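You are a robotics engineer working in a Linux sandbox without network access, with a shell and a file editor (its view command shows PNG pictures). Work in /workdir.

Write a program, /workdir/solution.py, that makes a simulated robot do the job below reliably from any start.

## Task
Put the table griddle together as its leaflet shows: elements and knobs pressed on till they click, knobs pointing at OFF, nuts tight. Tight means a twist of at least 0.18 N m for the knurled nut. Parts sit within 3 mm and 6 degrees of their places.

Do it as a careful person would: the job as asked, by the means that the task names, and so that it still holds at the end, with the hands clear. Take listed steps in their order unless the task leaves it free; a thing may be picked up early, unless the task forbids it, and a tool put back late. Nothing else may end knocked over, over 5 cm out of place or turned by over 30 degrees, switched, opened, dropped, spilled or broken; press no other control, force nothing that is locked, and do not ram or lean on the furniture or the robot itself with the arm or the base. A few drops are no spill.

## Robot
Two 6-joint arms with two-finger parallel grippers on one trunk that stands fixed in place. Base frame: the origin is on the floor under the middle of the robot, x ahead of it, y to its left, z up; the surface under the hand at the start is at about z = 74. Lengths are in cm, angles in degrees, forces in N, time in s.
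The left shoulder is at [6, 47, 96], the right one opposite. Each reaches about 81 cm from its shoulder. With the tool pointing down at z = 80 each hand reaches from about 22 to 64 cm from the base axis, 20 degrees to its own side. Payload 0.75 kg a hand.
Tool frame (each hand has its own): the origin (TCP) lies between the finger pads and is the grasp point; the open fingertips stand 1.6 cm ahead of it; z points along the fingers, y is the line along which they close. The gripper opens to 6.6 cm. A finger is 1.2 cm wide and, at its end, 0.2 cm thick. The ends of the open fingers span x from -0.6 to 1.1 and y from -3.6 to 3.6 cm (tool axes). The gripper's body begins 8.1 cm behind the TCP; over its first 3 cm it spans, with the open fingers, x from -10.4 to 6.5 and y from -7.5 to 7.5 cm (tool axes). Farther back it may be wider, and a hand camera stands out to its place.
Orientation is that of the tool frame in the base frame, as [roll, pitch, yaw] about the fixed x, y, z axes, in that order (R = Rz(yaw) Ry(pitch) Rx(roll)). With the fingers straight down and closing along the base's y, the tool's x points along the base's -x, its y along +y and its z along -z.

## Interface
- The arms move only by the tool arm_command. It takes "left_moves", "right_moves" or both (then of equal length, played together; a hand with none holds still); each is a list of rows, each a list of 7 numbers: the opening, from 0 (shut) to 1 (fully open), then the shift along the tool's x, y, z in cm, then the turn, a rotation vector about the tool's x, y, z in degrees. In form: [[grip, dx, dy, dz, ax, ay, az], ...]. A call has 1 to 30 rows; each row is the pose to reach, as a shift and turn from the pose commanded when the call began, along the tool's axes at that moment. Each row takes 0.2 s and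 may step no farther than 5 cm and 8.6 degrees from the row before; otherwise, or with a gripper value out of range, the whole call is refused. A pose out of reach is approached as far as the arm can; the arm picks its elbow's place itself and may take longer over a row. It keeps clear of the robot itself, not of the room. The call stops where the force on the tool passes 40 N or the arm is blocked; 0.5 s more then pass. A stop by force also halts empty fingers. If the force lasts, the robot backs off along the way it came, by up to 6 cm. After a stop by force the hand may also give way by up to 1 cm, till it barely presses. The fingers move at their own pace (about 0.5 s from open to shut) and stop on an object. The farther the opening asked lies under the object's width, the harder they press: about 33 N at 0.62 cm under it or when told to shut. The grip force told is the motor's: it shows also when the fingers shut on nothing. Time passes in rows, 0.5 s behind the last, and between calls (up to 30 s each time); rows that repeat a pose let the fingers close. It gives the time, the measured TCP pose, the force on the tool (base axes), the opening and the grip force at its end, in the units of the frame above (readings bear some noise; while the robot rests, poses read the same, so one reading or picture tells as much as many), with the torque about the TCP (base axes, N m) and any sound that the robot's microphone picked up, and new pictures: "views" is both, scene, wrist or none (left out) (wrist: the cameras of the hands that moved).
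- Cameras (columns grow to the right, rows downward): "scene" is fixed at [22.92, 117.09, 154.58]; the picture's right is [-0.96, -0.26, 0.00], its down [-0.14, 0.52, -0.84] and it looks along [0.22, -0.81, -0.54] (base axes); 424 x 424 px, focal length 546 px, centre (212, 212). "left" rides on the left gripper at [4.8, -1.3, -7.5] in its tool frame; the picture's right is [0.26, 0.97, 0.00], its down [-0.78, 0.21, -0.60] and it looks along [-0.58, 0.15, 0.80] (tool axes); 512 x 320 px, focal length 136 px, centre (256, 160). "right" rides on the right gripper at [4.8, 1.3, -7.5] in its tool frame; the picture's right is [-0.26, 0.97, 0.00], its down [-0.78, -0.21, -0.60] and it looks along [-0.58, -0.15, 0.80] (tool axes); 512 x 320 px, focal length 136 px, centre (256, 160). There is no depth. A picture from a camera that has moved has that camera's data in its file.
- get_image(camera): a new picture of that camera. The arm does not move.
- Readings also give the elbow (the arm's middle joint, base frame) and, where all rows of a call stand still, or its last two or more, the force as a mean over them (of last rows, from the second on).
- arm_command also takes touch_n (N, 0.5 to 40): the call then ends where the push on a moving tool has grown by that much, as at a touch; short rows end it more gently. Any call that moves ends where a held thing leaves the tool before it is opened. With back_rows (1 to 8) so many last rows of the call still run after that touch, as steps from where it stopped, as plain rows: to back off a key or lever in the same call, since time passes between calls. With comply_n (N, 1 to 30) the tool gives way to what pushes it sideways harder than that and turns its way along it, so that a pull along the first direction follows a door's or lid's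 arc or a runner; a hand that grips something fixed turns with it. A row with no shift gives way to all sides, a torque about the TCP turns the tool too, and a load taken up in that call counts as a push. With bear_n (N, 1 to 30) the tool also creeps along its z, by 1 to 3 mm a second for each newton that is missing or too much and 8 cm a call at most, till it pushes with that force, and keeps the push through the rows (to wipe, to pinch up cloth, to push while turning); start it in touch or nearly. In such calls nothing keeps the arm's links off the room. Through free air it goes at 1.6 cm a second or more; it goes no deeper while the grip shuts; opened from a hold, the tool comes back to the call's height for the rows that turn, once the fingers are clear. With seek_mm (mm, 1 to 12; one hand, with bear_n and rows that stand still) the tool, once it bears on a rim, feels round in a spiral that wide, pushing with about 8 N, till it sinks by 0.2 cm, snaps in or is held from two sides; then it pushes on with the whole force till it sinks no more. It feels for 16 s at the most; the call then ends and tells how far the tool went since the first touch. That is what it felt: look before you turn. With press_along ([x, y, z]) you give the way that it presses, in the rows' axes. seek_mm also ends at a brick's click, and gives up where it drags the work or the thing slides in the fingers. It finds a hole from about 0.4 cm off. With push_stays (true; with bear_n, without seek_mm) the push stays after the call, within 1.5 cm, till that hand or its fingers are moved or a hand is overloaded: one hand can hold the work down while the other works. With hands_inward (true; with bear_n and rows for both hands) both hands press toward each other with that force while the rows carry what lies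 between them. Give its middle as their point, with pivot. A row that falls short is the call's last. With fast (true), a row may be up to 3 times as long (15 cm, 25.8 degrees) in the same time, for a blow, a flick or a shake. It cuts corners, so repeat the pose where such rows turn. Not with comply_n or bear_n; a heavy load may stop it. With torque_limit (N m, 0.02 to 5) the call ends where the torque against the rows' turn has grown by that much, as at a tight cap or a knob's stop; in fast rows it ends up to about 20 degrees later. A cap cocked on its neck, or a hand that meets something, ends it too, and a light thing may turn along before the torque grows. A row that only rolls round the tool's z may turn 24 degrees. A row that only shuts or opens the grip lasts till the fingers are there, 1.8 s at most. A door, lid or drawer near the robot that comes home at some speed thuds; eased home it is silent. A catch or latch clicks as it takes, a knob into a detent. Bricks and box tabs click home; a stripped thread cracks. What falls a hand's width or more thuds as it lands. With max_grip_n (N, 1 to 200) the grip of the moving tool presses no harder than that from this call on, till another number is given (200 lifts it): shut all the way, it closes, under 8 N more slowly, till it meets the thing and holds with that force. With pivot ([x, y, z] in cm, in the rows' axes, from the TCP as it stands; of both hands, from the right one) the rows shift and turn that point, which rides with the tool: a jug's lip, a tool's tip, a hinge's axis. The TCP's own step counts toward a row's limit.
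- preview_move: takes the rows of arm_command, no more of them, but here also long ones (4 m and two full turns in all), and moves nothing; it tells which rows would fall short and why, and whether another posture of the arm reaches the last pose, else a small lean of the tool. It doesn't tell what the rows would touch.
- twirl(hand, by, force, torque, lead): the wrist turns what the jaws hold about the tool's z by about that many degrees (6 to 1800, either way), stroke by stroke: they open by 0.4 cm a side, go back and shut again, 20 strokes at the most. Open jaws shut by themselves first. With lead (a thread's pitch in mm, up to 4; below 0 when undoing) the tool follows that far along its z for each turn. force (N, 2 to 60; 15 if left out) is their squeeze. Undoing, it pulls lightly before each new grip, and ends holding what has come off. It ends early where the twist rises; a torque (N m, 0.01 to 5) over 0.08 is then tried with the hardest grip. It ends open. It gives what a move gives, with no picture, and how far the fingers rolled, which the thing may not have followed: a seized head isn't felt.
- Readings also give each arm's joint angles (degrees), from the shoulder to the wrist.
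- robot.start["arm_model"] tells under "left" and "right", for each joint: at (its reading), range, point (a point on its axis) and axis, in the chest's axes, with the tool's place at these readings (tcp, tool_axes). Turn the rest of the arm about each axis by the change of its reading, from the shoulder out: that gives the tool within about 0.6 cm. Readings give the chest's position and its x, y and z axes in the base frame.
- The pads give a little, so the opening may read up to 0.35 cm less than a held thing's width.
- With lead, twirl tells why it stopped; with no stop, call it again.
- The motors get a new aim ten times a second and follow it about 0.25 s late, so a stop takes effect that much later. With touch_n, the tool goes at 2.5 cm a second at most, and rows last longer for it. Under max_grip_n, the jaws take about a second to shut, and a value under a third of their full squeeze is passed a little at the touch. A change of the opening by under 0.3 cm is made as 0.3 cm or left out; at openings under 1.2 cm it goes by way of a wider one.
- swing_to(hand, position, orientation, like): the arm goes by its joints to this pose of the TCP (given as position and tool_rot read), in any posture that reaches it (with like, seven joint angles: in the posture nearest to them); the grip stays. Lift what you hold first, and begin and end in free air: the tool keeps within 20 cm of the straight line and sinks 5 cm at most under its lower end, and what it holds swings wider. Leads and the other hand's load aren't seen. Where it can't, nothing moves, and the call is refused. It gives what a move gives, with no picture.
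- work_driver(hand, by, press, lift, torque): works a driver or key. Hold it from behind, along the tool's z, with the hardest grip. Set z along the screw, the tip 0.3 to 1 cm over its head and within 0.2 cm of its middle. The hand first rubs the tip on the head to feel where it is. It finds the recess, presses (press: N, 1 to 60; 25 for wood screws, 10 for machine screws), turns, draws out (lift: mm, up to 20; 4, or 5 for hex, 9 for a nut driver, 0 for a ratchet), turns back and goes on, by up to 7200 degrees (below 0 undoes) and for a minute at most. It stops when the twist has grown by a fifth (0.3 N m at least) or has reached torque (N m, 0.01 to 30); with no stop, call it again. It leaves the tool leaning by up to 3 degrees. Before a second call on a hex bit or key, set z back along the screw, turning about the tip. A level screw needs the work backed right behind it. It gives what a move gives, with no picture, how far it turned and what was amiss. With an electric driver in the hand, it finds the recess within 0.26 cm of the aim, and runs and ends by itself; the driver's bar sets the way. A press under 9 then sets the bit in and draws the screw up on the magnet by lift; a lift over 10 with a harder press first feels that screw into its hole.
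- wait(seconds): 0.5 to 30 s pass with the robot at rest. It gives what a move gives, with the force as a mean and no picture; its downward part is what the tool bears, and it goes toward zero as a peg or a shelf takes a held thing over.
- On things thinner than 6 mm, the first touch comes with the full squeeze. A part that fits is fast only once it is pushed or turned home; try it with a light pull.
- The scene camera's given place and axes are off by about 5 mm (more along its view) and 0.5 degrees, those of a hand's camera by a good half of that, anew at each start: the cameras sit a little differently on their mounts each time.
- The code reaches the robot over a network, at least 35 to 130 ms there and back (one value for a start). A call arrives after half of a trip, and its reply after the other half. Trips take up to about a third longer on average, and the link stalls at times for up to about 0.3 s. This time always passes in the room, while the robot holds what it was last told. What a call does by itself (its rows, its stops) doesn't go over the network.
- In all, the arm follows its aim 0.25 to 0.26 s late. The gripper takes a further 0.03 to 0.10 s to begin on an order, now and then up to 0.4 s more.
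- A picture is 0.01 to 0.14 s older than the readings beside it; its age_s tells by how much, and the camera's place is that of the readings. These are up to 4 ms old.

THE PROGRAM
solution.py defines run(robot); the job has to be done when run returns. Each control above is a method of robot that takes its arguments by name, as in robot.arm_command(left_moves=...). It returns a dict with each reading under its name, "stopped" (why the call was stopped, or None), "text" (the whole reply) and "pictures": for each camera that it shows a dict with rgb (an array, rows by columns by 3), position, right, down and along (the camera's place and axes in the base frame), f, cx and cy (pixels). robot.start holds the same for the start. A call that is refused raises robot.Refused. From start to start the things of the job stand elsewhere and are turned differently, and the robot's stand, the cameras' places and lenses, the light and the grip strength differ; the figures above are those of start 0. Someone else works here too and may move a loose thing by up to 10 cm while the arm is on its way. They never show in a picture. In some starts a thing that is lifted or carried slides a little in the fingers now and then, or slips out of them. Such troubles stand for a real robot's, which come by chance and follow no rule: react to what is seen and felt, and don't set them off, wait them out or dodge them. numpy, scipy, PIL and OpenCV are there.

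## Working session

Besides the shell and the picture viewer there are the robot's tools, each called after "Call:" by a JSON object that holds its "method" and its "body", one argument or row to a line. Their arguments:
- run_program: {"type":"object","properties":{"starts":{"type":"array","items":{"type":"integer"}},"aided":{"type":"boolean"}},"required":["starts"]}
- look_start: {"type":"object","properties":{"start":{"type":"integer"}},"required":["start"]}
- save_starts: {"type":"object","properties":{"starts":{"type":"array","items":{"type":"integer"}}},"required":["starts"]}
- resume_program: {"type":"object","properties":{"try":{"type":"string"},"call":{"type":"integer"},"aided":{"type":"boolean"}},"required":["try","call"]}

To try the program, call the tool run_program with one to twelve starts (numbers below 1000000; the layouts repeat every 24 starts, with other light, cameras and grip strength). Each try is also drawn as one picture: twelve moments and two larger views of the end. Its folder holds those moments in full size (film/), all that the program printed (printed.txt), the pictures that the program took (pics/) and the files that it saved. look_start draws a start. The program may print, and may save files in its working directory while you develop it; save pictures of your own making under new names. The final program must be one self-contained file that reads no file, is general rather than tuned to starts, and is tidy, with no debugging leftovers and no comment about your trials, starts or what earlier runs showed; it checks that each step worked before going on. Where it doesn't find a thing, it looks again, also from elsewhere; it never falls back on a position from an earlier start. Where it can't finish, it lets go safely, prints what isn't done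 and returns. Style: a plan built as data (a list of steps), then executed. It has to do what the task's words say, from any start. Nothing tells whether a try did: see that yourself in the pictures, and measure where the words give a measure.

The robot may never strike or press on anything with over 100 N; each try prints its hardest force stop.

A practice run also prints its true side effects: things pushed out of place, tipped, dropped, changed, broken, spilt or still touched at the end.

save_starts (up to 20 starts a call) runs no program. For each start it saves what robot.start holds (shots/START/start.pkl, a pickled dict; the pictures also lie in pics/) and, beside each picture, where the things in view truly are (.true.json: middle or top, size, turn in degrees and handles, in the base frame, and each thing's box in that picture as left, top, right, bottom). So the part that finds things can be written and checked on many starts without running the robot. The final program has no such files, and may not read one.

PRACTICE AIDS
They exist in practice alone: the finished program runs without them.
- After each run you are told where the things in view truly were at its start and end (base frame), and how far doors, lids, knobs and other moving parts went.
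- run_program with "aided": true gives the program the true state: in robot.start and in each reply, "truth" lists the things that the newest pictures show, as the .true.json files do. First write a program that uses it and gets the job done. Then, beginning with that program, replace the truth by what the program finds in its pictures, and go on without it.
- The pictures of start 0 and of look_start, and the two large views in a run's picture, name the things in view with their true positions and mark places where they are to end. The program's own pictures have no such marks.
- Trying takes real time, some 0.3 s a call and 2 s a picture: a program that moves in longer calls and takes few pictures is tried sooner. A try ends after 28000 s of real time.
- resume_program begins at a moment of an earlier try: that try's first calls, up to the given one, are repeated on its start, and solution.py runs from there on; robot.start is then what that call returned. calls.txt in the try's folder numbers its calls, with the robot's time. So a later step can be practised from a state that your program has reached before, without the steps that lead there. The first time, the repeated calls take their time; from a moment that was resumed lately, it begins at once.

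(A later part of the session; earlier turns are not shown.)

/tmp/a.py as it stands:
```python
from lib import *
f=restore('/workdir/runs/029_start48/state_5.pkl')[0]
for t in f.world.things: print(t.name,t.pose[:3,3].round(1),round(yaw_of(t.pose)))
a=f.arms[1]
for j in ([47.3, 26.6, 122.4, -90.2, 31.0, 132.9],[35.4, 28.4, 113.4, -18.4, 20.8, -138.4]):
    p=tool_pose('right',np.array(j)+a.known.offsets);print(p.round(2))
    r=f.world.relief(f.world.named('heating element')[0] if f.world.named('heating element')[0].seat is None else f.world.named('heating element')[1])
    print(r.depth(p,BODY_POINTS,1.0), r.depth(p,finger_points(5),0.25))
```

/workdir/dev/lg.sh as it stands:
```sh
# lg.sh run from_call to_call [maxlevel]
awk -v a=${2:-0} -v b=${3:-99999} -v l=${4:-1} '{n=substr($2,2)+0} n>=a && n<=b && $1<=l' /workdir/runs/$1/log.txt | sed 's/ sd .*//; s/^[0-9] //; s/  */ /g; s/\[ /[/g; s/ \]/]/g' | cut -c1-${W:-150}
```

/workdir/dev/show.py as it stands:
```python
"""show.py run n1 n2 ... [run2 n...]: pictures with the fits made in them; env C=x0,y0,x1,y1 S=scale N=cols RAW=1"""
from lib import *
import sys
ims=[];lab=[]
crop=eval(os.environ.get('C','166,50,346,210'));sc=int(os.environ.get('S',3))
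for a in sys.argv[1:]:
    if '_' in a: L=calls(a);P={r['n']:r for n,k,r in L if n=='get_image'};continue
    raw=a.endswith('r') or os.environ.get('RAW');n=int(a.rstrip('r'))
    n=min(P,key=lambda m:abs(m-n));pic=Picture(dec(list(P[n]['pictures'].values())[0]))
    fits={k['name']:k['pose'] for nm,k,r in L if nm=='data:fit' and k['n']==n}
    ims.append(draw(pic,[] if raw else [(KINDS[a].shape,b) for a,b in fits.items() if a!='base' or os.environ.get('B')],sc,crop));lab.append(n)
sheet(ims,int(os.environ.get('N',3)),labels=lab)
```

View /workdir/v/a.png

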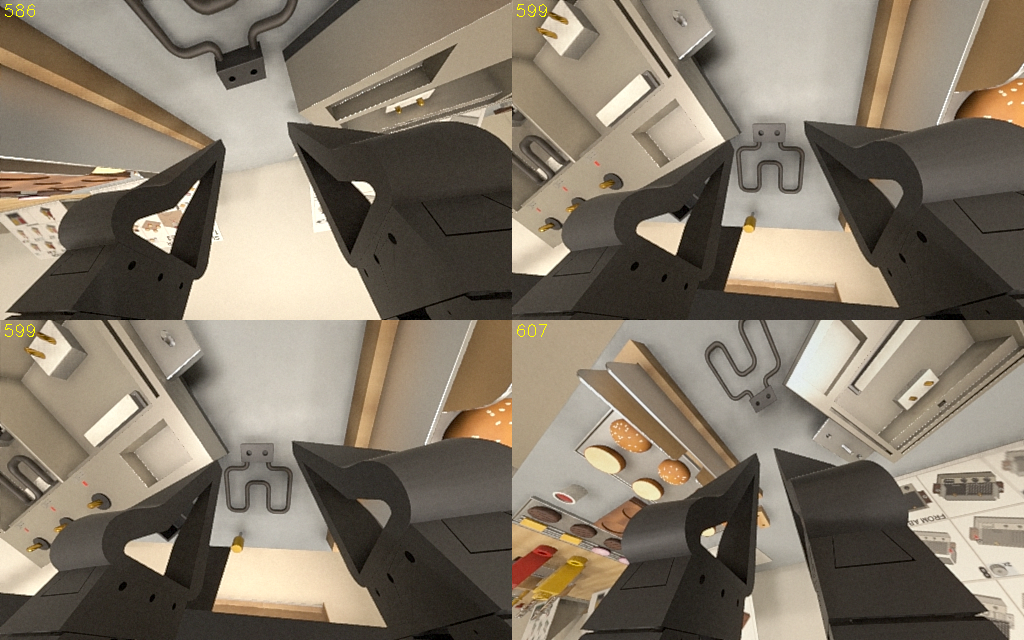

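View /workdir/runs/029_start48/film/09_965s.png

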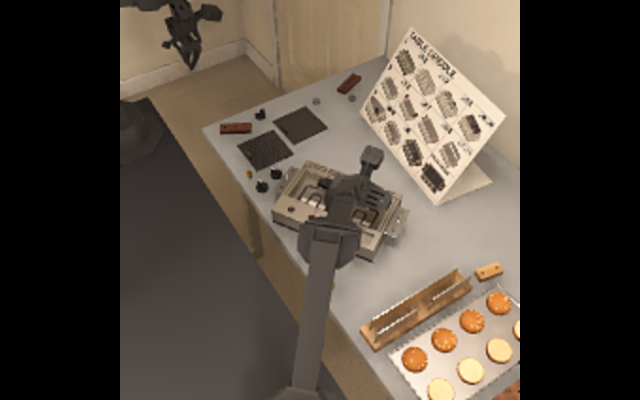

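```bash
cd /workdir/dev; cp /tmp/a.py t_a.py; python t_a.py; sed -n 1,80p src/h_world.py; grep -n -A16 "def rack_shape\|def guard_shape" src/c_parts.py
```

```text
base [44.8 -1.7 74.1] -60
leaflet [71.6  6.8 74. ] -6
rack [ 44.5 -35.   74. ] -1
flat plate [54.8 33.4 74. ] -89
ribbed plate [40.6 29.9 74. ] -90
heating element [ 42.8 -22.6  74. ] -90
side handle [37.3 42.5 74. ] 60
side handle [78.8 41.3 74. ] -67
grease cup [ 34.1 -11.1  74. ] -49
pin block [ 65.1 -36.9  74. ] -101
ceramic rest [40.2  3.  76.4] 120
ceramic rest [46.6 -7.9 76.4] 120
knob [32.7 17.3 74. ] 6
knob [38.3 19.6 74. ] 22
knob [46.7 43.7 74. ] 94
lock pin [ 30.8 -19.7  74. ] 0
lock pin [31.5 22.1 74. ] 138
knurled nut [64.7 39.3 74. ] 0
knurled nut [75.1 34.2 74. ] 0
long guard [ 44.5 -33.4  74.6] -1
short guard [ 36.8 -36.6  74.6] -1
short guard [ 52.2 -36.7  74.6] -1
heating element [46.1  6.4 77.5] -60
[[ -0.72   0.05   0.69  43.01]
 [  0.04   1.    -0.02 -22.31]
 [ -0.69   0.01  -0.72  80.  ]
 [  0.     0.     0.     1.  ]]
-6.976030234112926 -0.5746036160365975
[[  0.93   0.19   0.32  43.37]
 [  0.18  -0.98   0.07 -23.57]
 [  0.33  -0.01  -0.94  77.03]
 [  0.     0.     0.     1.  ]]
-2.536023608011888 0.036761292431378934
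# --------------------------------------------------------------------------------------
# What is known about the table and the things on it.
# --------------------------------------------------------------------------------------


@dataclass(eq=False)
class Thing:
    name: str
    pose: np.ndarray
    seat: np.ndarray = None     # its pose in the base's frame, once it is fitted
    home: np.ndarray = None     # where it stood before it was moved out of the way
    # How it is raised and tilted from standing on the table; None while that is not known.
    posture: np.ndarray = field(default_factory=shift)

    @property
    def kind(self):
        return KINDS[self.name]

    @property
    def middle(self):
        return carry(self.pose, self.kind.shape.samples[:, :3].mean(axis=0))

    @property
    def lie(self):
        """Which of its kind's postures it is nearest to."""
        return int(np.argmax([posture[2, :3] @ self.pose[2, :3] for posture in self.kind.postures()]))

    @property
    def resting_pose(self):
        if self.posture is None:
            return self.pose
        level = self.pose @ inverse(self.posture)
        return flat_pose(*level[:2, 3], TABLE, yaw_of(level)) @ self.posture

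    def covers(self, points, margin):
        """Whether points lie over the thing's outline, grown by a margin."""
        outline = self.kind.shape.samples[:, :2]
        inside = carry(inverse(self.pose), points)[..., :2]
        return ((inside > outline.min(axis=0) - margin)
                & (inside < outline.max(axis=0) + margin)).all(axis=-1)


class Relief:
    """The height of everything on the table, shrunk or grown sideways by several margins."""
    CELL, LOW, SIZE = 0.25, np.array([0.0, -80.0]), (420, 640)

    def __init__(self, things):
        heights = np.full(self.SIZE, TABLE, np.float32)
        hulls = [carry(thing.pose, hull) for thing in things for hull in thing.kind.shape.hulls()]
        for hull in sorted(hulls, key=lambda hull: hull[:, 2].max()):
            cells = np.round((hull[:, :2] - self.LOW) / self.CELL)[:, ::-1].astype(np.int32)
            cv2.fillConvexPoly(heights, cv2.convexHull(cells), hull[:, 2].max())
        self.maps = {0: heights}

    def depth(self, poses, points, margin):
        """How far the lowest of some points, carried by each pose, lies under the relief."""
        if margin not in self.maps:
            size = 2 * round(abs(margin) / self.CELL) + 1
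            disc = cv2.getStructuringElement(cv2.MORPH_ELLIPSE, (size, size))
            self.maps[margin] = (cv2.dilate if margin > 0 else cv2.erode)(self.maps[0], disc)
        points = carry(poses, points)
        cells = np.round((points[..., :2] - self.LOW) / self.CELL).astype(int)
        cells = np.clip(cells, 0, np.array(self.SIZE) - 1)
        return (self.maps[margin][cells[..., 0], cells[..., 1]] - points[..., 2]).max(axis=-1)


class World:
    def __init__(self):
        self.things = []
        self.corner = None

    def named(self, name):
        return [thing for thing in self.things if thing.name == name]

    @property
    def base(self):
        return self.things[0]

    def put(self, thing, pose):
        """Notes where a thing is. What is fitted to the base goes along with it."""
102:def guard_shape(half):
103-    shape = Shape(step=0.3)
104-    shape.solid(-half, half, -0.13, 0.13, 0, 6.2)
105-    for side in (-1, 1):
106-        ends = np.array([(side * (half - 0.8), side * 0.135, 6.2),
107-                         (side * (0.8 - half), side * 0.135, 6.2)])
108-        shape.line(*ends, BRIGHT)
109-        shape.line(*(ends * (1, 1, 0)))
110-        for x in (-half, half):
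111-            shape.line((x, side * 0.135, 0.3), (x, side * 0.135, 5.4))
112-    return shape
113-
114-
115-def cup_shape():
116-    shape = slab_shape(2.6, 1.7, 2.8, DARK, step=0.2)
117-    shape.rect(-2.34, 2.34, -1.44, 1.44, 2.8)
118-    return shape
--
134:def rack_shape():
135-    """The wooden rack, with the top edges of the guards that stand in it."""
136-    shape = slab_shape(14.33, 2.98, 2.03, step=0.4)
137-    for name, x, y in RACK_SLOTS:
138-        half = 11.7 if name == "long guard" else 5.2
139-        shape.tube((x - half, y, 6.75), (x + half, y, 6.75), 0.14, BRIGHT, 0.5)
140-    return shape
141-
142-
143-def leaflet_shape():
144-    """The stand that holds the leaflet; it leans back along x."""
145-    shape = Shape(step=1.0)
146-    corners = [(0, -21, 0), (15, -21, 26), (15, 21, 26), (0, 21, 0)]
147-    for k in range(4):
148-        shape.line(corners[k - 1], corners[k])
149-    for x in range(0, 15, 3):
150-        shape.solid(x + 0.2, x + 3.2, -20.8, 20.8, 0, (x + 0.1) * 26 / 15)
```

```bash
cd /workdir/dev; W=160 sh lg.sh 029_start49 355 99999 1 | grep -v "choose\|gripped\|landed" | cut -c1-140 | head -120
```

```text
[355 612s] CHECK heating element seated 0.66 astray 0.64 share 0.92 [-0.01 -0.05 -0.05] [-0.29 0.5 -0.32] True
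[355 612s] == step 6 cpu 74.27
[355 612s] work pose [37.88 -5.67] 119.78 15.05 15.05 15.05 15.05
[355 612s] == step 7 cpu 82.29
[355 612s] pick ribbed plate left [32.29 26.37 74.] lean 30.0 skew 0 [-57.57 29.46 117.88 22.97 56.99 -162.32]
[370 654s] peck 0 offset [0. 0.] at [-0.09 -0.03 0.35 -0.13 0.11 -0.11] sunk 0.25 of 0.42
[371 657s] peck 1 offset [-0.05 0.05] at [-0.17 -0.04 0.35 -0.16 -0.02 -0.14] sunk 0.25 of 0.4
[372 660s] peck 2 offset [0.01 -0.1] at [0.02 -0.17 -0.04 -0.07 0.42 0.64] sunk 0.64 of 0.38
[372 660s] sink 0 [0.02 -0.17 -0.04 -0.07 0.42 0.64] drop 0 [-2.7 5.8 3.1]
[377 666s] CHECK ribbed plate seated 0.46 astray 0.66 share 0.37 [0.02 0.14 0.28] [3.24 0.02 -0.1] True
[377 666s] == step 8 cpu 84.82
[377 666s] pick flat plate left [47.22 27.59 74.] lean 0.0 skew 0 [-29. 30.48 108.08 2.25 39.46 -123.52]
[390 694s] peck 0 offset [0. 0.] at [-0.03 0.05 -0.03 0.21 0.18 -0.03] sunk 0.63 of 0.42
[390 694s] sink 0 [-0.03 0.05 -0.03 0.21 0.18 -0.03] drop 0 [-1.1 2.6 6.4]
[395 699s] CHECK flat plate seated 0.76 astray 0.79 share 0.34 [0.11 -0.05 0.08] [-0.73 -0.06 -0.03] True
[395 699s] == step 9 cpu 86.33
[395 699s] pick lock pin right [30. -18.49 74.] lean 0.0 skew 0 [50.02 25.26 114.76 -0.15 37.47 11.59]
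[404 716s] SLID False 0.57 0.65 1.05 [0.11 0.03 -0.24 -0.02 -0.4 0.01]
[409 726s] peck 0 offset [0. 0.] at [0.71 0.54 2.09 1.1 -1.17 0.01] sunk -0.39 of 0.62
[410 729s] peck 1 offset [-0.05 0.05] at [-0.21 -0.13 1.02 -0.14 0.06 -0.05] sunk 0.68 of 0.6
[410 729s] sink 0 [-0.21 -0.13 1.02 -0.14 0.06 -0.05] drop 0 [-2.3 -3.6 9.8]
[411 731s] sink 2 [0.07 0.33 0.72 0.79 -0.52 -0.15] drop 0 [-1.6 -1.1 18.9]
[413 735s] sink 3.5 [0.02 0.21 0.74 0.34 -0.48 0.03] drop 0 [1.7 2. 11.2]
[415 740s] sink 5 [0.02 0.13 0.72 -0.16 -0.53 0.3] drop 0 [2.4 2.4 15.]
[417 744s] TROUBLE the lock pin sticks above its seat
[419 748s] set down lock pin [30.04 -18.26 74.02] 15.36
[421 750s] SLID True 0.52 0.68 2.0 [0.32 0.04 -0.36 -0.43 7.89 -0.]
[436 770s] FOUND lock pin [29.92 -18.39 74.03] 0.04
[436 770s] pick lock pin right [29.92 -18.39 74.] lean 0.0 skew 0 [50.2 25.29 114.7 -0.15 37.5 11.77]
[449 795s] peck 0 offset [0. 0.] at [0.5 0.38 2. 0.93 -0.96 0.07] sunk -0.3 of 0.62
[450 798s] peck 1 offset [-0.05 0.05] at [-0.1 -0.23 0.91 -0.05 0.31 -0.03] sunk 0.79 of 0.6
[450 798s] sink 0 [-0.1 -0.23 0.91 -0.05 0.31 -0.03] drop 0 [0.1 -0.1 5.]
[451 800s] sink 2 [0.22 0.06 0.69 0.25 -0.61 -0.06] drop 0 [-1.8 -3. 17.8]
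[453 805s] sink 3.5 [0.17 0.02 0.7 0.09 -0.35 0.54] drop 0 [3.2 3. 12.1]
[455 809s] sink 5 [-0.08 -0.17 0.65 -0.3 0.37 1.15] drop 0 [-0.6 0.4 12.2]
[457 814s] TROUBLE the lock pin sticks above its seat
[459 817s] set down lock pin [29.9 -18.34 73.93] -9.84
[461 820s] SLID False 0.56 0.64 1.39 [0.17 0.05 -0.33 0.13 -0.86 0.01]
[479 841s] FOUND lock pin [29.93 -18.6 74.03] 0.03
[479 841s] pick lock pin right [29.93 -18.6 74.] lean 0.0 skew 0 [49.98 25.1 115.06 -0.15 37.32 11.55]
[487 856s] SLID True 0.62 0.72 1.59 [0.18 0.05 -0.39 -0.01 -1.03 -0.]
[492 866s] peck 0 offset [0. 0.] at [0.43 0.65 2.18 1.35 -1.11 0.3] sunk -0.48 of 0.62
[493 870s] peck 1 offset [-0.05 0.05] at [-0.29 0.12 1.11 0.22 -0.08 0.17] sunk 0.59 of 0.6
[494 873s] peck 2 offset [0.01 -0.1] at [0.26 0.28 1.62 1.29 -0.97 0.5] sunk 0.08 of 0.58
[495 876s] peck 3 offset [0.08 0.1] at [-0.13 0.06 1.14 0.57 -0.43 0.54] sunk 0.56 of 0.56
[495 876s] sink 0 [-0.13 0.06 1.14 0.57 -0.43 0.54] drop 0.19 [0.4 1.7 10.2]
[496 878s] sink 2 [-0.05 0.14 0.94 0.66 -0.46 0.24] drop 0.19 [-5.1 -5. 24.6]
[498 883s] sink 3.5 [-0.06 0.11 0.96 0.38 -0.47 1.24] drop 0.19 [3.6 4. 12.6]
[500 887s] sink 5 [-0.2 -0.17 0.93 -0.39 -0.31 2.04] drop 0.19 [0.9 0.8 15.5]
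[502 892s] TROUBLE the lock pin sticks above its seat
[504 895s] set down lock pin [29.91 -18.52 73.9] 1.76
[527 922s] FOUND lock pin [28.41 -20.15 74.75] 89.98
[527 922s] pick lock pin left [27.66 16.36 74.] lean 30.0 skew 0 [-39.71 25.7 122.2 -48.81 37.02 118.25]
[541 956s] peck 0 offset [0. 0.] at [0.24 -0.33 2.19 -1.04 -0.35 0.35] sunk -0.49 of 0.62
[542 960s] peck 1 offset [-0.05 0.05] at [-0.02 -0.11 2.16 -0.86 -0.63 -0.09] sunk -0.46 of 0.6
[543 963s] peck 2 offset [0.01 -0.1] at [0.02 -0.27 2.17 -0.87 -0.62 -0.11] sunk -0.47 of 0.58
[544 967s] peck 3 offset [0.08 0.1] at [0.04 -0.1 2.16 -1.3 -0.33 0.09] sunk -0.46 of 0.56
[545 970s] peck 4 offset [-0.14 -0.03] at [-0.04 -0. 2.17 -1. -0.62 -0.12] sunk -0.47 of 0.54
[548 977s] peck 5 offset [0.14 -0.09] at [0.11 -0.15 2.16 -1.15 -0.26 0.1] sunk -0.46 of 0.52
[549 980s] peck 6 offset [-0.05 0.17] at [0.11 0.23 2.14 -1.18 -0.59 0.03] sunk -0.44 of 0.5
[550 984s] peck 7 offset [-0.09 -0.17] at [0.04 -0.11 2.18 -0.86 -0.67 0.17] sunk -0.48 of 0.48
[551 987s] peck 8 offset [0.19 0.07] at [-0.01 -0.07 2.16 -1.1 -0.33 -0.03] sunk -0.46 of 0.46
[552 990s] peck 9 offset [-0.2 0.08] at [-0.19 0.11 2.16 -1.01 -0.47 -0.08] sunk -0.46 of 0.44
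[555 997s] peck 10 offset [0.1 -0.21] at [-0.43 -0.07 1.04 -0.2 0.21 -0.1] sunk 0.66 of 0.42
[555 997s] sink 0 [-0.43 -0.07 1.04 -0.2 0.21 -0.1] drop 0 [-1.3 0.5 4.1]
[556 998s] sink 2 [-0.29 -0.31 1.02 -0.59 -0.46 -0.02] drop 0 [-5.4 8.5 12.9]
[558 1003s] sink 3.5 [-0.44 -0.21 1.03 -0.28 0.01 0.49] drop 0 [-1.1 3.8 9.4]
[560 1008s] sink 5 [-0.5 -0.03 0.98 0.17 0.6 0.98] drop 0 [-2.7 4.5 10.5]
[562 1012s] TROUBLE the lock pin sticks above its seat
[564 1015s] set down lock pin [27.81 16.56 73.94] 0.99
[566 1021s] SLID True 0.76 0.87 1.58 [0.07 -0.01 -0.21 -0.08 -3.31 -0.03]
[578 1038s] FOUND lock pin [27.66 16.25 73.99] 0.01
[578 1038s] pick lock pin left [27.66 16.25 74.] lean 30.0 skew 0 [-39.85 25.77 122.05 -48.79 37.01 118.08]
[591 1066s] peck 0 offset [0. 0.] at [-0.36 -0.1 1.07 0.05 0.38 -0.29] sunk 0.63 of 0.62
[592 1069s] peck 1 offset [-0.05 0.05] at [-0.04 -0.36 2.11 -1.05 -0.15 -0.01] sunk -0.41 of 0.6
[593 1072s] peck 2 offset [0.01 -0.1] at [0.23 -0.34 2.13 -1.01 -0.31 0.08] sunk -0.43 of 0.58
[594 1076s] peck 3 offset [0.08 0.1] at [0.2 0.12 2.07 -0.77 -0.08 0.1] sunk -0.37 of 0.56
[595 1079s] peck 4 offset [-0.14 -0.03] at [-0.06 -0.12 2.11 -0.91 -0.29 0.02] sunk -0.41 of 0.54
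[598 1086s] peck 5 offset [0.14 -0.09] at [-0.01 -0.24 2.11 -0.99 -0.31 0.09] sunk -0.41 of 0.52
[599 1089s] peck 6 offset [-0.05 0.17] at [-0.02 0.11 2.12 -0.91 -0.28 0.11] sunk -0.42 of 0.5
[600 1092s] peck 7 offset [-0.09 -0.17] at [-0.01 -0.19 2.09 -1.09 -0.33 0.1] sunk -0.39 of 0.48
[601 1096s] peck 8 offset [0.19 0.07] at [0.15 -0.02 2.12 -1.07 -0.07 0.21] sunk -0.42 of 0.46
[602 1099s] peck 9 offset [-0.2 0.08] at [-0.09 0.07 2.1 -1.13 -0.25 0.06] sunk -0.4 of 0.44
[605 1106s] peck 10 offset [0.1 -0.21] at [0.07 -0.31 2.1 -1.42 -0.15 0.29] sunk -0.4 of 0.42
[606 1109s] peck 11 offset [0.07 0.23] at [0.06 0.35 2.09 -1.08 0.02 0.24] sunk -0.39 of 0.4
[607 1112s] peck 12 offset [-0.22 -0.13] at [-0.14 -0.13 2.09 -1.16 -0.35 0.28] sunk -0.39 of 0.38
[608 1116s] peck 13 offset [0.25 -0.06] at [0.04 -0.02 2.09 -0.91 -0.19 0.09] sunk -0.39 of 0.36
[609 1119s] peck 14 offset [-0.16 0.22] at [0.1 0.24 2.08 -0.84 -0.51 0.05] sunk -0.38 of 0.34
[612 1125s] peck 15 offset [-0.04 -0.28] at [-0.05 -0.3 2.1 -1.13 -0.22 0.16] sunk -0.4 of 0.33
[613 1129s] peck 16 offset [0.22 0.19] at [0.31 0.3 2.09 -0.99 -0.43 0.46] sunk -0.39 of 0.33
[614 1132s] peck 17 offset [-0.3 0.01] at [-0.4 -0.1 1.45 -0.76 -0.46 -0.06] sunk 0.25 of 0.33
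[615 1136s] peck 18 offset [0.22 -0.22] at [0.19 -0.24 2.14 -1.08 -0.11 -0.03] sunk -0.44 of 0.33
[616 1139s] peck 19 offset [-0.01 0.31] at [0.14 0.43 2.08 -1.02 -0.35 0.31] sunk -0.38 of 0.33
[616 1139s] TROUBLE the lock pin did not go in
[618 1142s] set down lock pin [27.85 16.28 73.98] 0.38
[634 1166s] FOUND lock pin [27.81 15.98 73.93] 0.01
[634 1166s] pick lock pin left [27.81 15.98 74.] lean 30.0 skew 0 [-60.98 42.65 87.37 12.12 76.69 10.29]
[648 1194s] peck 0 offset [0. 0.] at [-0.28 -0.02 1.21 -0.12 0.35 -0.14] sunk 0.49 of 0.62
[649 1197s] peck 1 offset [-0.05 0.05] at [-0.24 -0.11 1.21 -0.32 0.3 -0.14] sunk 0.49 of 0.6
[650 1201s] peck 2 offset [0.01 -0.1] at [-0.21 -0.23 1.21 -0.04 0.46 -0.12] sunk 0.49 of 0.58
[651 1204s] peck 3 offset [0.08 0.1] at [0.61 -0.24 2.25 -1.19 -0.34 0.33] sunk -0.55 of 0.56
[652 1207s] peck 4 offset [-0.14 -0.03] at [-0.35 0.04 1.21 -0.06 0.18 0.09] sunk 0.49 of 0.54
[655 1214s] peck 5 offset [0.14 -0.09] at [0.39 -0.31 2.24 -1.21 -0.18 0.31] sunk -0.54 of 0.52
[656 1217s] peck 6 offset [-0.05 0.17] at [0.11 0.01 2.24 -1.12 -0.52 0.27] sunk -0.54 of 0.5
[657 1221s] peck 7 offset [-0.09 -0.17] at [-0.34 -0.03 1.17 -0.22 -0.02 -0.21] sunk 0.53 of 0.48
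[657 1221s] sink 0 [-0.34 -0.03 1.17 -0.22 -0.02 -0.21] drop 0 [0.4 1.2 3.5]
[658 1222s] sink 2 [-0.18 -0.43 1.13 -1.13 -0.15 -0.24] drop 0 [-4.7 9.1 10.9]
[660 1227s] sink 3.5 [-0.24 -0.36 1.1 -0.93 0.26 -0.27] drop 0 [2.2 -5.6 11.6]
[662 1232s] sink 5 [-0.33 -0.22 1.06 -0.44 0.9 0.31] drop 0 [0.9 -0.3 12.5]
[664 1236s] TROUBLE the lock pin sticks above its seat
[666 1240s] set down lock pin [27.56 16. 74.11] -0.08
[669 1248s] SLID True 0.74 0.85 1.05 [0.12 -0.01 -0.26 -0.19 -3.41 -0.07]
[682 1265s] FOUND lock pin [27.53 16.3 73.96] 0.0
[682 1265s] pick lock pin left [27.53 16.3 74.] lean 36.0 skew 0 [-42.68 41.36 93.14 -21.72 73.18 -34.8]
[693 1287s] SLID False 0.79 0.94 0.96 [0.08 -0.01 -0.15 0.18 -2.01 0.31]
[695 1290s] SLID False 0.79 0.96 1.1 [0.07 -0.02 -0.12 0.17 -0.46 0.32]
[696 1294s] peck 0 offset [0. 0.] at [0.32 -0.43 2.29 -1.3 -0.89 -0.13] sunk -0.59 of 0.62
[697 1297s] peck 1 offset [-0.05 0.05] at [0.17 -0.17 2.24 -1.16 -0.76 0.2] sunk -0.54 of 0.6
[698 1300s] peck 2 offset [0.01 -0.1] at [0.07 -0.26 2.23 -1.28 -0.93 0.02] sunk -0.53 of 0.58
[699 1304s] peck 3 offset [0.08 0.1] at [0.08 0.07 2.12 -0.99 -0.78 -0.25] sunk -0.42 of 0.56
```

```bash
cd /workdir/dev; for r in 028_start44 029_start50 029_start51; do echo $r; W=150 sh lg.sh $r 0 99999 1 | awk '/== step 18/{p=1} /== step 19/{p=0} p' | grep -v "choose\|landed" | cut -c1-140 | head -32; done; W=160 sh lg.sh 029_start49 700 99999 1 | grep "CHECK\|TROUBLE\|pick\|FOUND\|spin\|twirl\|step\|set down" | cut -c1-140 | head -60
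```

```text
028_start44
[722 1435s] == step 18 cpu 64.77
[722 1435s] pick grease cup right [64.94 -29.67 74.] lean 18.0 skew 0 [16.64 54.52 58.85 -2.24 50.35 17.81]
[728 1446s] gripped 5.08 of 5.2 [0.13 0.12 0.05 -0.11 -0. 0.14]
[735 1461s] peck 0 offset [0. 0.] at [0.04 -0.08 0.5 -0.27 -0.3 0.28] sunk 0.2 of 0.33
[736 1465s] peck 1 offset [-0.05 0.05] at [0.19 0.06 0.29 0.16 -0.48 -0.48] sunk 0.41 of 0.33
[736 1465s] sink 0 [0.19 0.06 0.29 0.16 -0.48 -0.48] drop 0 [-2.4 -2.9 14.1]
[737 1466s] sink 2 [0.46 0.07 0.04 0.44 -0.46 -0.37] drop 0 [1.2 -0.7 14.6]
[742 1471s] CHECK grease cup seated 0.37 astray 0.39 share 0.79 [0.07 0.09 -0.44] [2.11 -1.25 1.63] False
[744 1474s] CHECK grease cup seated 0.43 astray 0.68 share 0.82 [0.08 -0.46 -0.21] [19.03 -0.88 0.67] False
[746 1478s] CHECK grease cup seated 0.43 astray 0.55 share 1.0 [0.02 -0.33 -0.22] [21.24 0.66 1.19] False
[748 1484s] CHECK grease cup seated 0.38 astray 0.61 share 1.0 [0.03 -0.27 -0.38] [23.84 0.24 0.57] False
[748 1484s] TROUBLE the grease cup does not sit right
[752 1491s] pick grease cup right [31.89 -17.63 79.27] lean 18.0 skew 0 [42.88 25.96 101.03 10.65 60.69 39.41]
[758 1504s] gripped 5.08 of 5.2 [-0.09 0.09 -0.14 0. -0.15 0.36]
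[766 1521s] peck 0 offset [0. 0.] at [0.19 -0. 0.54 0.33 -0.02 0.15] sunk 0.16 of 0.33
[767 1524s] peck 1 offset [-0.05 0.05] at [-0.06 -0.01 -0.22 -0.37 0.07 0.16] sunk 0.92 of 0.33
[767 1524s] sink 0 [-0.06 -0.01 -0.22 -0.37 0.07 0.16] drop 0 [1. 0.4 2.2]
[772 1529s] CHECK grease cup seated 0.59 astray 0.81 share 0.79 [-0.05 0.04 -0.77] [1.81 -0.45 0.1] False
[774 1534s] CHECK grease cup seated 0.59 astray 0.75 share 0.81 [0.01 -0.01 -0.57] [4.21 -6.2 -0.91] False
[776 1538s] CHECK grease cup seated 0.55 astray 0.78 share 1.0 [0.05 0.12 -0.76] [6.07 -2.64 -0.02] False
[778 1544s] CHECK grease cup seated 0.54 astray 0.77 share 1.0 [-0.03 0.07 -0.83] [5.35 -1.27 0.] False
[778 1544s] TROUBLE the grease cup does not sit right
[782 1551s] pick grease cup right [32.41 -17.89 78.84] lean 0.0 skew 0 [51.15 21.98 108.73 -5.89 50.84 -29.71]
[788 1561s] gripped 3.35 of 3.4 [-0.1 -0. -0.13 0.19 -0.13 -0.14]
[794 1569s] SLID True 0.57 0.68 3.13 [-0.24 -0.03 0.34 -1.7 -3.76 0.27]
[795 1573s] peck 0 offset [0. 0.] at [0.09 0.05 0.38 0.03 -0.21 0.22] sunk 0.32 of 0.33
[796 1576s] peck 1 offset [-0.05 0.05] at [-0.08 0.14 0.23 0.05 0.08 0.] sunk 0.47 of 0.33
[796 1576s] sink 0 [-0.08 0.14 0.23 0.05 0.08 0.] drop 0 [-1.7 -0.2 12.]
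[797 1577s] sink 2 [-0.04 0.31 -0.07 0.26 0. 0.04] drop 0 [-2.6 0.8 12.4]
[802 1582s] CHECK grease cup seated 0.48 astray 0.64 share 0.85 [-0.12 -0.01 -0.05] [0.15 -14.71 -1.54] False
[804 1585s] CHECK grease cup seated 0.52 astray 0.57 share 0.79 [-0.01 -0.1 0.3] [2.31 -9.68 -0.21] False
[806 1589s] CHECK grease cup seated 0.53 astray 0.58 share 1.0 [-0.12 0.08 -0.03] [-0.32 -9.27 -0.4] False
029_start50
[789 1519s] == step 18 cpu 106.62
[789 1519s] pick grease cup right [55.37 -24.89 74.] lean 0.0 skew 0 [25.53 51.32 64.26 -5.32 63.08 71.42]
[796 1536s] gripped 3.28 of 3.4 [-0.01 -0.01 0.09 0.01 0.19 0.01]
[803 1551s] peck 0 offset [0. 0.] at [0.01 0.1 0.85 -0.06 0.06 -0.05] sunk 0.55 of 0.62
[804 1555s] peck 1 offset [-0.05 0.05] at [0. -0.04 0.75 -0.29 0.04 -0.36] sunk 0.65 of 0.6
[804 1555s] sink 0 [0. -0.04 0.75 -0.29 0.04 -0.36] drop 0 [-1.3 -1.4 11.6]
[805 1556s] sink 2 [0. 0.21 0.46 0. 0.04 -0.2] drop 0 [-3.7 -3.5 21.8]
[807 1561s] sink 3.5 [-0.01 0.28 0.45 0.24 0.05 0.29] drop 0 [0.7 2.5 13.2]
[809 1565s] sink 5 [-0.07 0.34 0.45 0.19 0.23 1.3] drop 0 [1.1 -0.3 14.1]
[816 1575s] CHECK grease cup seated 0.53 astray 0.71 share 0.81 [-0.1 -0.06 0.55] [-1.66 -14.05 0.8] False
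[818 1578s] CHECK grease cup seated 0.42 astray 0.57 share 0.75 [0.02 -0.1 0.92] [3.96 -10.11 0.35] False
[820 1582s] CHECK grease cup seated 0.52 astray 0.63 share 0.95 [-0.05 -0.05 0.64] [0.98 -10.19 0.88] False
[822 1588s] CHECK grease cup seated 0.6 astray 0.68 share 1.0 [-0.12 -0.03 0.47] [0.92 -10.51 1.27] False
[822 1588s] TROUBLE the grease cup does not sit right
[826 1595s] pick grease cup right [28.48 -15.16 79.06] lean 12.0 skew 0 [65.1 36.6 87.52 -20.41 78.74 -26.12]
[832 1606s] gripped 3.3 of 3.4 [-0.07 0.01 -0.19 0.22 -0.42 -0.08]
[839 1618s] peck 0 offset [0. 0.] at [-0.02 -0.12 0.31 -0.52 0.41 -0.08] sunk 1.09 of 0.62
[839 1618s] sink 0 [-0.02 -0.12 0.31 -0.52 0.41 -0.08] drop 0 [-1.5 -2.1 0.7]
[840 1619s] sink 2 [-0.08 -0.14 0.03 -0.74 0.57 -0.03] drop 0 [-1.7 -1.8 4.]
[845 1624s] CHECK grease cup seated 0.86 astray 0.86 share 0.81 [0.08 -0.06 0.02] [0.24 0.04 0.06] True
029_start51
[900 1741s] == step 18 cpu 97.68
[900 1741s] pick grease cup right [33.98 -26.39 74.] lean 12.0 skew 0 [37.9 18.35 130.4 -7.46 20.07 10.2]
[906 1753s] gripped 5.08 of 5.2 [-0.01 0.15 -0.02 -0.35 -0.03 0.06]
[913 1769s] peck 0 offset [0. 0.] at [0.29 0. 1.34 0.15 -0.53 0.08] sunk 0.06 of 0.62
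[914 1772s] peck 1 offset [-0.05 0.05] at [-0.07 0.08 0.71 0.02 -0.14 0.18] sunk 0.69 of 0.6
[914 1772s] sink 0 [-0.07 0.08 0.71 0.02 -0.14 0.18] drop 0 [-0.2 -0.1 2.8]
[915 1774s] sink 2 [-0.05 0.08 0.01 -0.12 -0.11 0.13] drop 0 [-4.7 -7.3 4.1]
[920 1779s] CHECK grease cup seated 0.82 astray 0.83 share 0.75 [-0.07 0.1 -0.13] [-0.52 0.1 -0.79] True
[722 1354s] CHECK lock pin seated 0.51 astray 0.48 share 0.71 [-0.25 -0.05 0.] [-0.39 -0.8 1.1] False
[722 1354s] == step 10 cpu 120.37
[722 1354s] pick lock pin right [28.41 -20.15 74.78] lean 96.0 skew 0 [50.14 25.93 119.32 -2.14 26.33 12.65]
[728 1370s] TROUBLE the lock pin is not seen where it should be
[735 1382s] FOUND lock pin [30.16 -18.76 73.99] 0.03
[735 1382s] pick lock pin right [30.16 -18.76 74.] lean 0.0 skew 0 [49.56 25.13 115.02 -0.15 37.34 11.13]
[739 1391s] TROUBLE the lock pin is not seen where it should be
[743 1398s] FOUND lock pin [28.55 -20.17 74.75] 89.97
[743 1398s] pick lock pin right [28.55 -20.17 74.78] lean 102.0 skew 0 [50.61 23.75 125.18 -5.51 16.77 -164.83]
[751 1417s] set down lock pin [30.15 -3.49 80.58] -64.74
[761 1432s] pick lock pin right [30.16 -3.69 80.58] lean 54.0 skew 0 [44.21 31.78 101.81 50.51 43.53 74.14]
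[781 1471s] CHECK lock pin seated 0.71 astray 0.74 share 0.8 [0.12 -0.14 0.09] [-0.09 -0.51 -0.58] True
[781 1471s] == step 11 cpu 135.17
[781 1471s] pick side handle left [46.52 40.35 74.] lean 0.0 skew 0 [-9.88 31.93 105.71 2.25 40.38 -20.04]
[790 1489s] set down side handle [32.1 1.05 79.8] -171.53
[804 1508s] pick side handle right [32.03 1.07 79.8] lean 0.0 skew 0 [61.89 48.25 60.04 -0.15 69.19 -35.39]
[834 1574s] CHECK side handle seated 0.69 astray 0.71 share 0.74 [0.1 -0.02 0.5] [3.25 3.83 -0.31] False
[834 1574s] == step 12 cpu 140.09
[834 1574s] pick side handle left [33.52 37.65 74.] lean 6.0 skew 0 [-18.46 20.56 129.13 0.25 34.23 -14.85]
[854 1608s] CHECK side handle seated 0.68 astray 0.71 share 0.95 [-0.07 0.05 0.06] [1.37 1.78 -0.08] True
[854 1608s] == step 13 cpu 141.89
[854 1608s] pick knurled nut left [54.95 37.68 74.] lean 0.0 skew 0 [-11.41 44.68 80.83 2.25 52.5 -15.79]
[862 1625s] set down knurled nut [31.1 0.17 79.8] -64.19
[876 1645s] pick knurled nut right [31.01 0.28 79.8] lean 0.0 skew 0 [62.29 45.59 65.97 -0.15 65.93 8.1]
[901 1697s] spin [0.12 0.03 -0.12] 2.32 70.95 -0.17
[911 1715s] spin [-0.27 0.15 -0.12] 2.41 -131.2 -0.13
[921 1736s] spin [0.22 -0.93 -0.11] 2.13 -81.23 -0.15
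[931 1759s] spin [-0.37 -0.01 -0.1] 2.44 68.43 -0.11
[941 1778s] spin [0.91 -2.26 -0.17] 2.18 -52.44 -0.1
[950 1796s] SAID twirl the jaws are shut, and hold nothing ['fingers rolled: 0.0', 'strokes: 0', 'stopped: the jaws are shut, and hold nothi
[950 1796s] twirl [0.56 -2.04 -0.14] 0.0 0.0 the jaws are shut, and hold nothing
[961 1824s] spin [-0.23 0.22 -0.09] 2.44 154.34 0.66
[965 1832s] spin [0.38 -0.92 -0.1] 2.18 -92.32 -0.17
[974 1851s] SAID twirl the jaws are shut, and hold nothing ['fingers rolled: 0.0', 'strokes: 0', 'stopped: the jaws are shut, and hold nothi
[974 1851s] twirl [0.54 -2.02 -0.13] 0.0 0.0 the jaws are shut, and hold nothing
[984 1870s] spin [0.06 -0.49 -0.1] 2.35 -92.09 -0.11
[993 1888s] SAID twirl the jaws are shut, and hold nothing ['fingers rolled: 0.0', 'strokes: 0', 'stopped: the jaws are shut, and hold nothi
[993 1888s] twirl [0.6 -1.99 -0.17] 0.0 0.0 the jaws are shut, and hold nothing
[1003 1907s] spin [0.29 -0.9 -0.11] 2.21 -88.02 -0.05
[1012 1926s] SAID twirl the jaws are shut, and hold nothing ['fingers rolled: 0.0', 'strokes: 0', 'stopped: the jaws are shut, and hold noth
[1012 1926s] twirl [0.45 -2. -0.17] 0.0 0.0 the jaws are shut, and hold nothing
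[1022 1945s] spin [0.88 -2.15 -0.19] 2.24 -55.42 -0.02
[1031 1963s] SAID twirl the jaws are shut, and hold nothing ['fingers rolled: 0.0', 'strokes: 0', 'stopped: the jaws are shut, and hold noth
[1031 1963s] twirl [0.6 -1.97 -0.14] 0.0 0.0 the jaws are shut, and hold nothing
[1041 1982s] spin [0.86 -2.09 -0.21] 2.24 -56.23 -0.09
[1050 2000s] SAID twirl the jaws are shut, and hold nothing ['fingers rolled: 0.0', 'strokes: 0', 'stopped: the jaws are shut, and hold noth
[1050 2000s] twirl [0.45 -1.91 -0.1] 0.0 0.0 the jaws are shut, and hold nothing
[1061 2023s] spin [0.82 -2.14 -0.25] 2.24 -53.36 -0.06
[1070 2040s] SAID twirl the jaws are shut, and hold nothing ['fingers rolled: 0.0', 'strokes: 0', 'stopped: the jaws are shut, and hold noth
[1070 2040s] twirl [0.46 -1.86 -0.11] 0.0 0.0 the jaws are shut, and hold nothing
[1080 2058s] spin [-0.04 0.18 -0.12] 2.38 -148.74 -0.07
[1089 2078s] SAID twirl the jaws are shut, and hold nothing ['fingers rolled: 0.0', 'strokes: 0', 'stopped: the jaws are shut, and hold noth
[1089 2078s] twirl [0.63 -1.82 -0.09] 0.0 0.0 the jaws are shut, and hold nothing
[1099 2097s] spin [-0.22 -0.1 -0.09] 2.49 -85.05 -0.06
[1108 2116s] SAID twirl the jaws are shut, and hold nothing ['fingers rolled: 0.0', 'strokes: 0', 'stopped: the jaws are shut, and hold noth
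[1108 2116s] twirl [0.55 -1.85 -0.16] 0.0 0.0 the jaws are shut, and hold nothing
[1118 2134s] spin [-0.19 0.16 -0.12] 2.38 -135.26 -0.07
[1127 2154s] SAID twirl the jaws are shut, and hold nothing ['fingers rolled: 0.0', 'strokes: 0', 'stopped: the jaws are shut, and hold noth
[1127 2154s] twirl [0.62 -1.83 -0.19] 0.0 0.0 the jaws are shut, and hold nothing
[1137 2173s] spin [0.87 -2.13 -0.25] 2.24 -50.32 -0.07
```

```bash
cd /workdir/dev; W=160 sh lg.sh 029_start49 804 911 1 | cut -c1-140; C=156,30,356,230 S=2 N=3 B=1 python show.py 029_start49 815 833 888 892 895 ; tail -5 /workdir/runs/029_start49/printed.txt
```

```text
[804 1508s] choose 0.0 [(inf, None), (0.1, 'right')]
[804 1508s] pick side handle right [32.03 1.07 79.8] lean 0.0 skew 0 [61.89 48.25 60.04 -0.15 69.19 -35.39]
[811 1524s] gripped 3.28 of 3.4 [-0.08 -0.03 -0.2 0.31 -0.22 -0.15]
[818 1537s] peck 0 offset [0. 0.] at [0.11 -0.16 2.43 0.1 -0.13 -0.14] sunk 0.07 of 0.62
[819 1540s] peck 1 offset [-0.04 0.04] at [-0.04 0.13 2.41 -0. -0.19 -0.05] sunk 0.09 of 0.6
[820 1544s] peck 2 offset [0.01 -0.08] at [-0.01 -0.07 2.41 0.1 -0.14 -0.14] sunk 0.09 of 0.58
[821 1547s] peck 3 offset [0.06 0.07] at [0.05 -0.02 2.41 -0.17 -0.05 0.15] sunk 0.09 of 0.56
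[822 1550s] peck 4 offset [-0.11 -0.02] at [-0.09 -0.01 2.43 -0.08 -0. 0.16] sunk 0.07 of 0.54
[825 1557s] peck 5 offset [0.1 -0.06] at [0.15 -0.1 2.4 -0.17 -0.13 0.11] sunk 0.1 of 0.52
[826 1560s] peck 6 offset [-0.03 0.13] at [-0.01 0.06 2.39 -0.23 -0.05 0.11] sunk 0.11 of 0.5
[827 1564s] peck 7 offset [-0.07 -0.13] at [-0.01 -0.07 2.39 -0.05 -0.17 0.01] sunk 0.11 of 0.48
[828 1567s] peck 8 offset [0.14 0.05] at [0.04 0.13 1.55 -0.24 0.18 0.01] sunk 0.95 of 0.46
[828 1567s] sink 0 [0.04 0.13 1.55 -0.24 0.18 0.01] drop 0.91 [1. 1. 2.2]
[829 1568s] sink 2 [0.09 0.07 0.82 -0.33 0.35 0.01] drop 0.91 [0.1 -0.1 2.5]
[834 1574s] CHECK side handle seated 0.69 astray 0.71 share 0.74 [0.1 -0.02 0.5] [3.25 3.83 -0.31] False
[834 1574s] == step 12 cpu 140.09
[834 1574s] choose 0.15 [(0.2, 'left')]
[834 1574s] pick side handle left [33.52 37.65 74.] lean 6.0 skew 0 [-18.46 20.56 129.13 0.25 34.23 -14.85]
[841 1587s] gripped 3.28 of 3.4 [-0.01 0.08 -0. 0.13 -0.16 0.06]
[848 1602s] peck 0 offset [0. 0.] at [-0.07 0.1 1.35 0.34 0.33 0.11] sunk 1.15 of 0.62
[848 1602s] sink 0 [-0.07 0.1 1.35 0.34 0.33 0.11] drop 0.65 [-0.7 0.2 2.2]
[849 1604s] sink 2 [-0.01 0.11 0.51 0.5 0.42 -0.03] drop 0.65 [-1.3 2.2 0.9]
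[854 1608s] CHECK side handle seated 0.68 astray 0.71 share 0.95 [-0.07 0.05 0.06] [1.37 1.78 -0.08] True
[854 1608s] == step 13 cpu 141.89
[854 1608s] choose 0.0 [(inf, None), (inf, None), (6.6, 'left'), (6.2, 'left')]
[854 1608s] pick knurled nut left [54.95 37.68 74.] lean 0.0 skew 0 [-11.41 44.68 80.83 2.25 52.5 -15.79]
[860 1623s] gripped 2.46 of 2.54 [0.06 -0.06 0.03 0.11 0.23 -0.11]
[862 1625s] set down knurled nut [31.1 0.17 79.8] -64.19
[871 1640s] landed [-0.01 -0.06 -0.12]
[876 1645s] choose 0.0 [(inf, None), (0.0, 'right')]
[876 1645s] pick knurled nut right [31.01 0.28 79.8] lean 0.0 skew 0 [62.29 45.59 65.97 -0.15 65.93 8.1]
[883 1660s] gripped 2.44 of 2.54 [-0. 0.14 -0.14 -0.22 -0.11 -0.11]
[890 1674s] peck 0 offset [0. 0.] at [0.37 -0.06 1.22 0.41 -0.79 -0.27] sunk -0.12 of 0.33
[891 1677s] peck 1 offset [-0.04 0.04] at [-0.02 0.01 0.69 -0.04 -0.25 -0.27] sunk 0.41 of 0.33
[901 1697s] SAID arm_command stopped in row 17 (right hand): the torque grew by the amount asked; the commanded pose is now the measured one
[901 1697s] spin [0.12 0.03 -0.12] 2.32 70.95 -0.17
[911 1715s] SAID arm_command stopped in row 4 (right hand): the torque grew by the amount asked; the commanded pose is now the measured one 
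[911 1715s] spin [-0.27 0.15 -0.12] 2.41 -131.2 -0.13
Trying again: the lock pin did not go in
Trying again: the lock pin sticks above its seat
Trying again: the lock pin is not seen where it should be
Trying again: the lock pin is not seen where it should be
Stopped, because the nut does not get tight. Not done: fit a knurled nut; fit a knurled nut; fit a short guard; fit a short guard; fit a long guard; fit a grease cup; fit a knob; fit a knob; fit a knob; push the base back; put the pin block back
```

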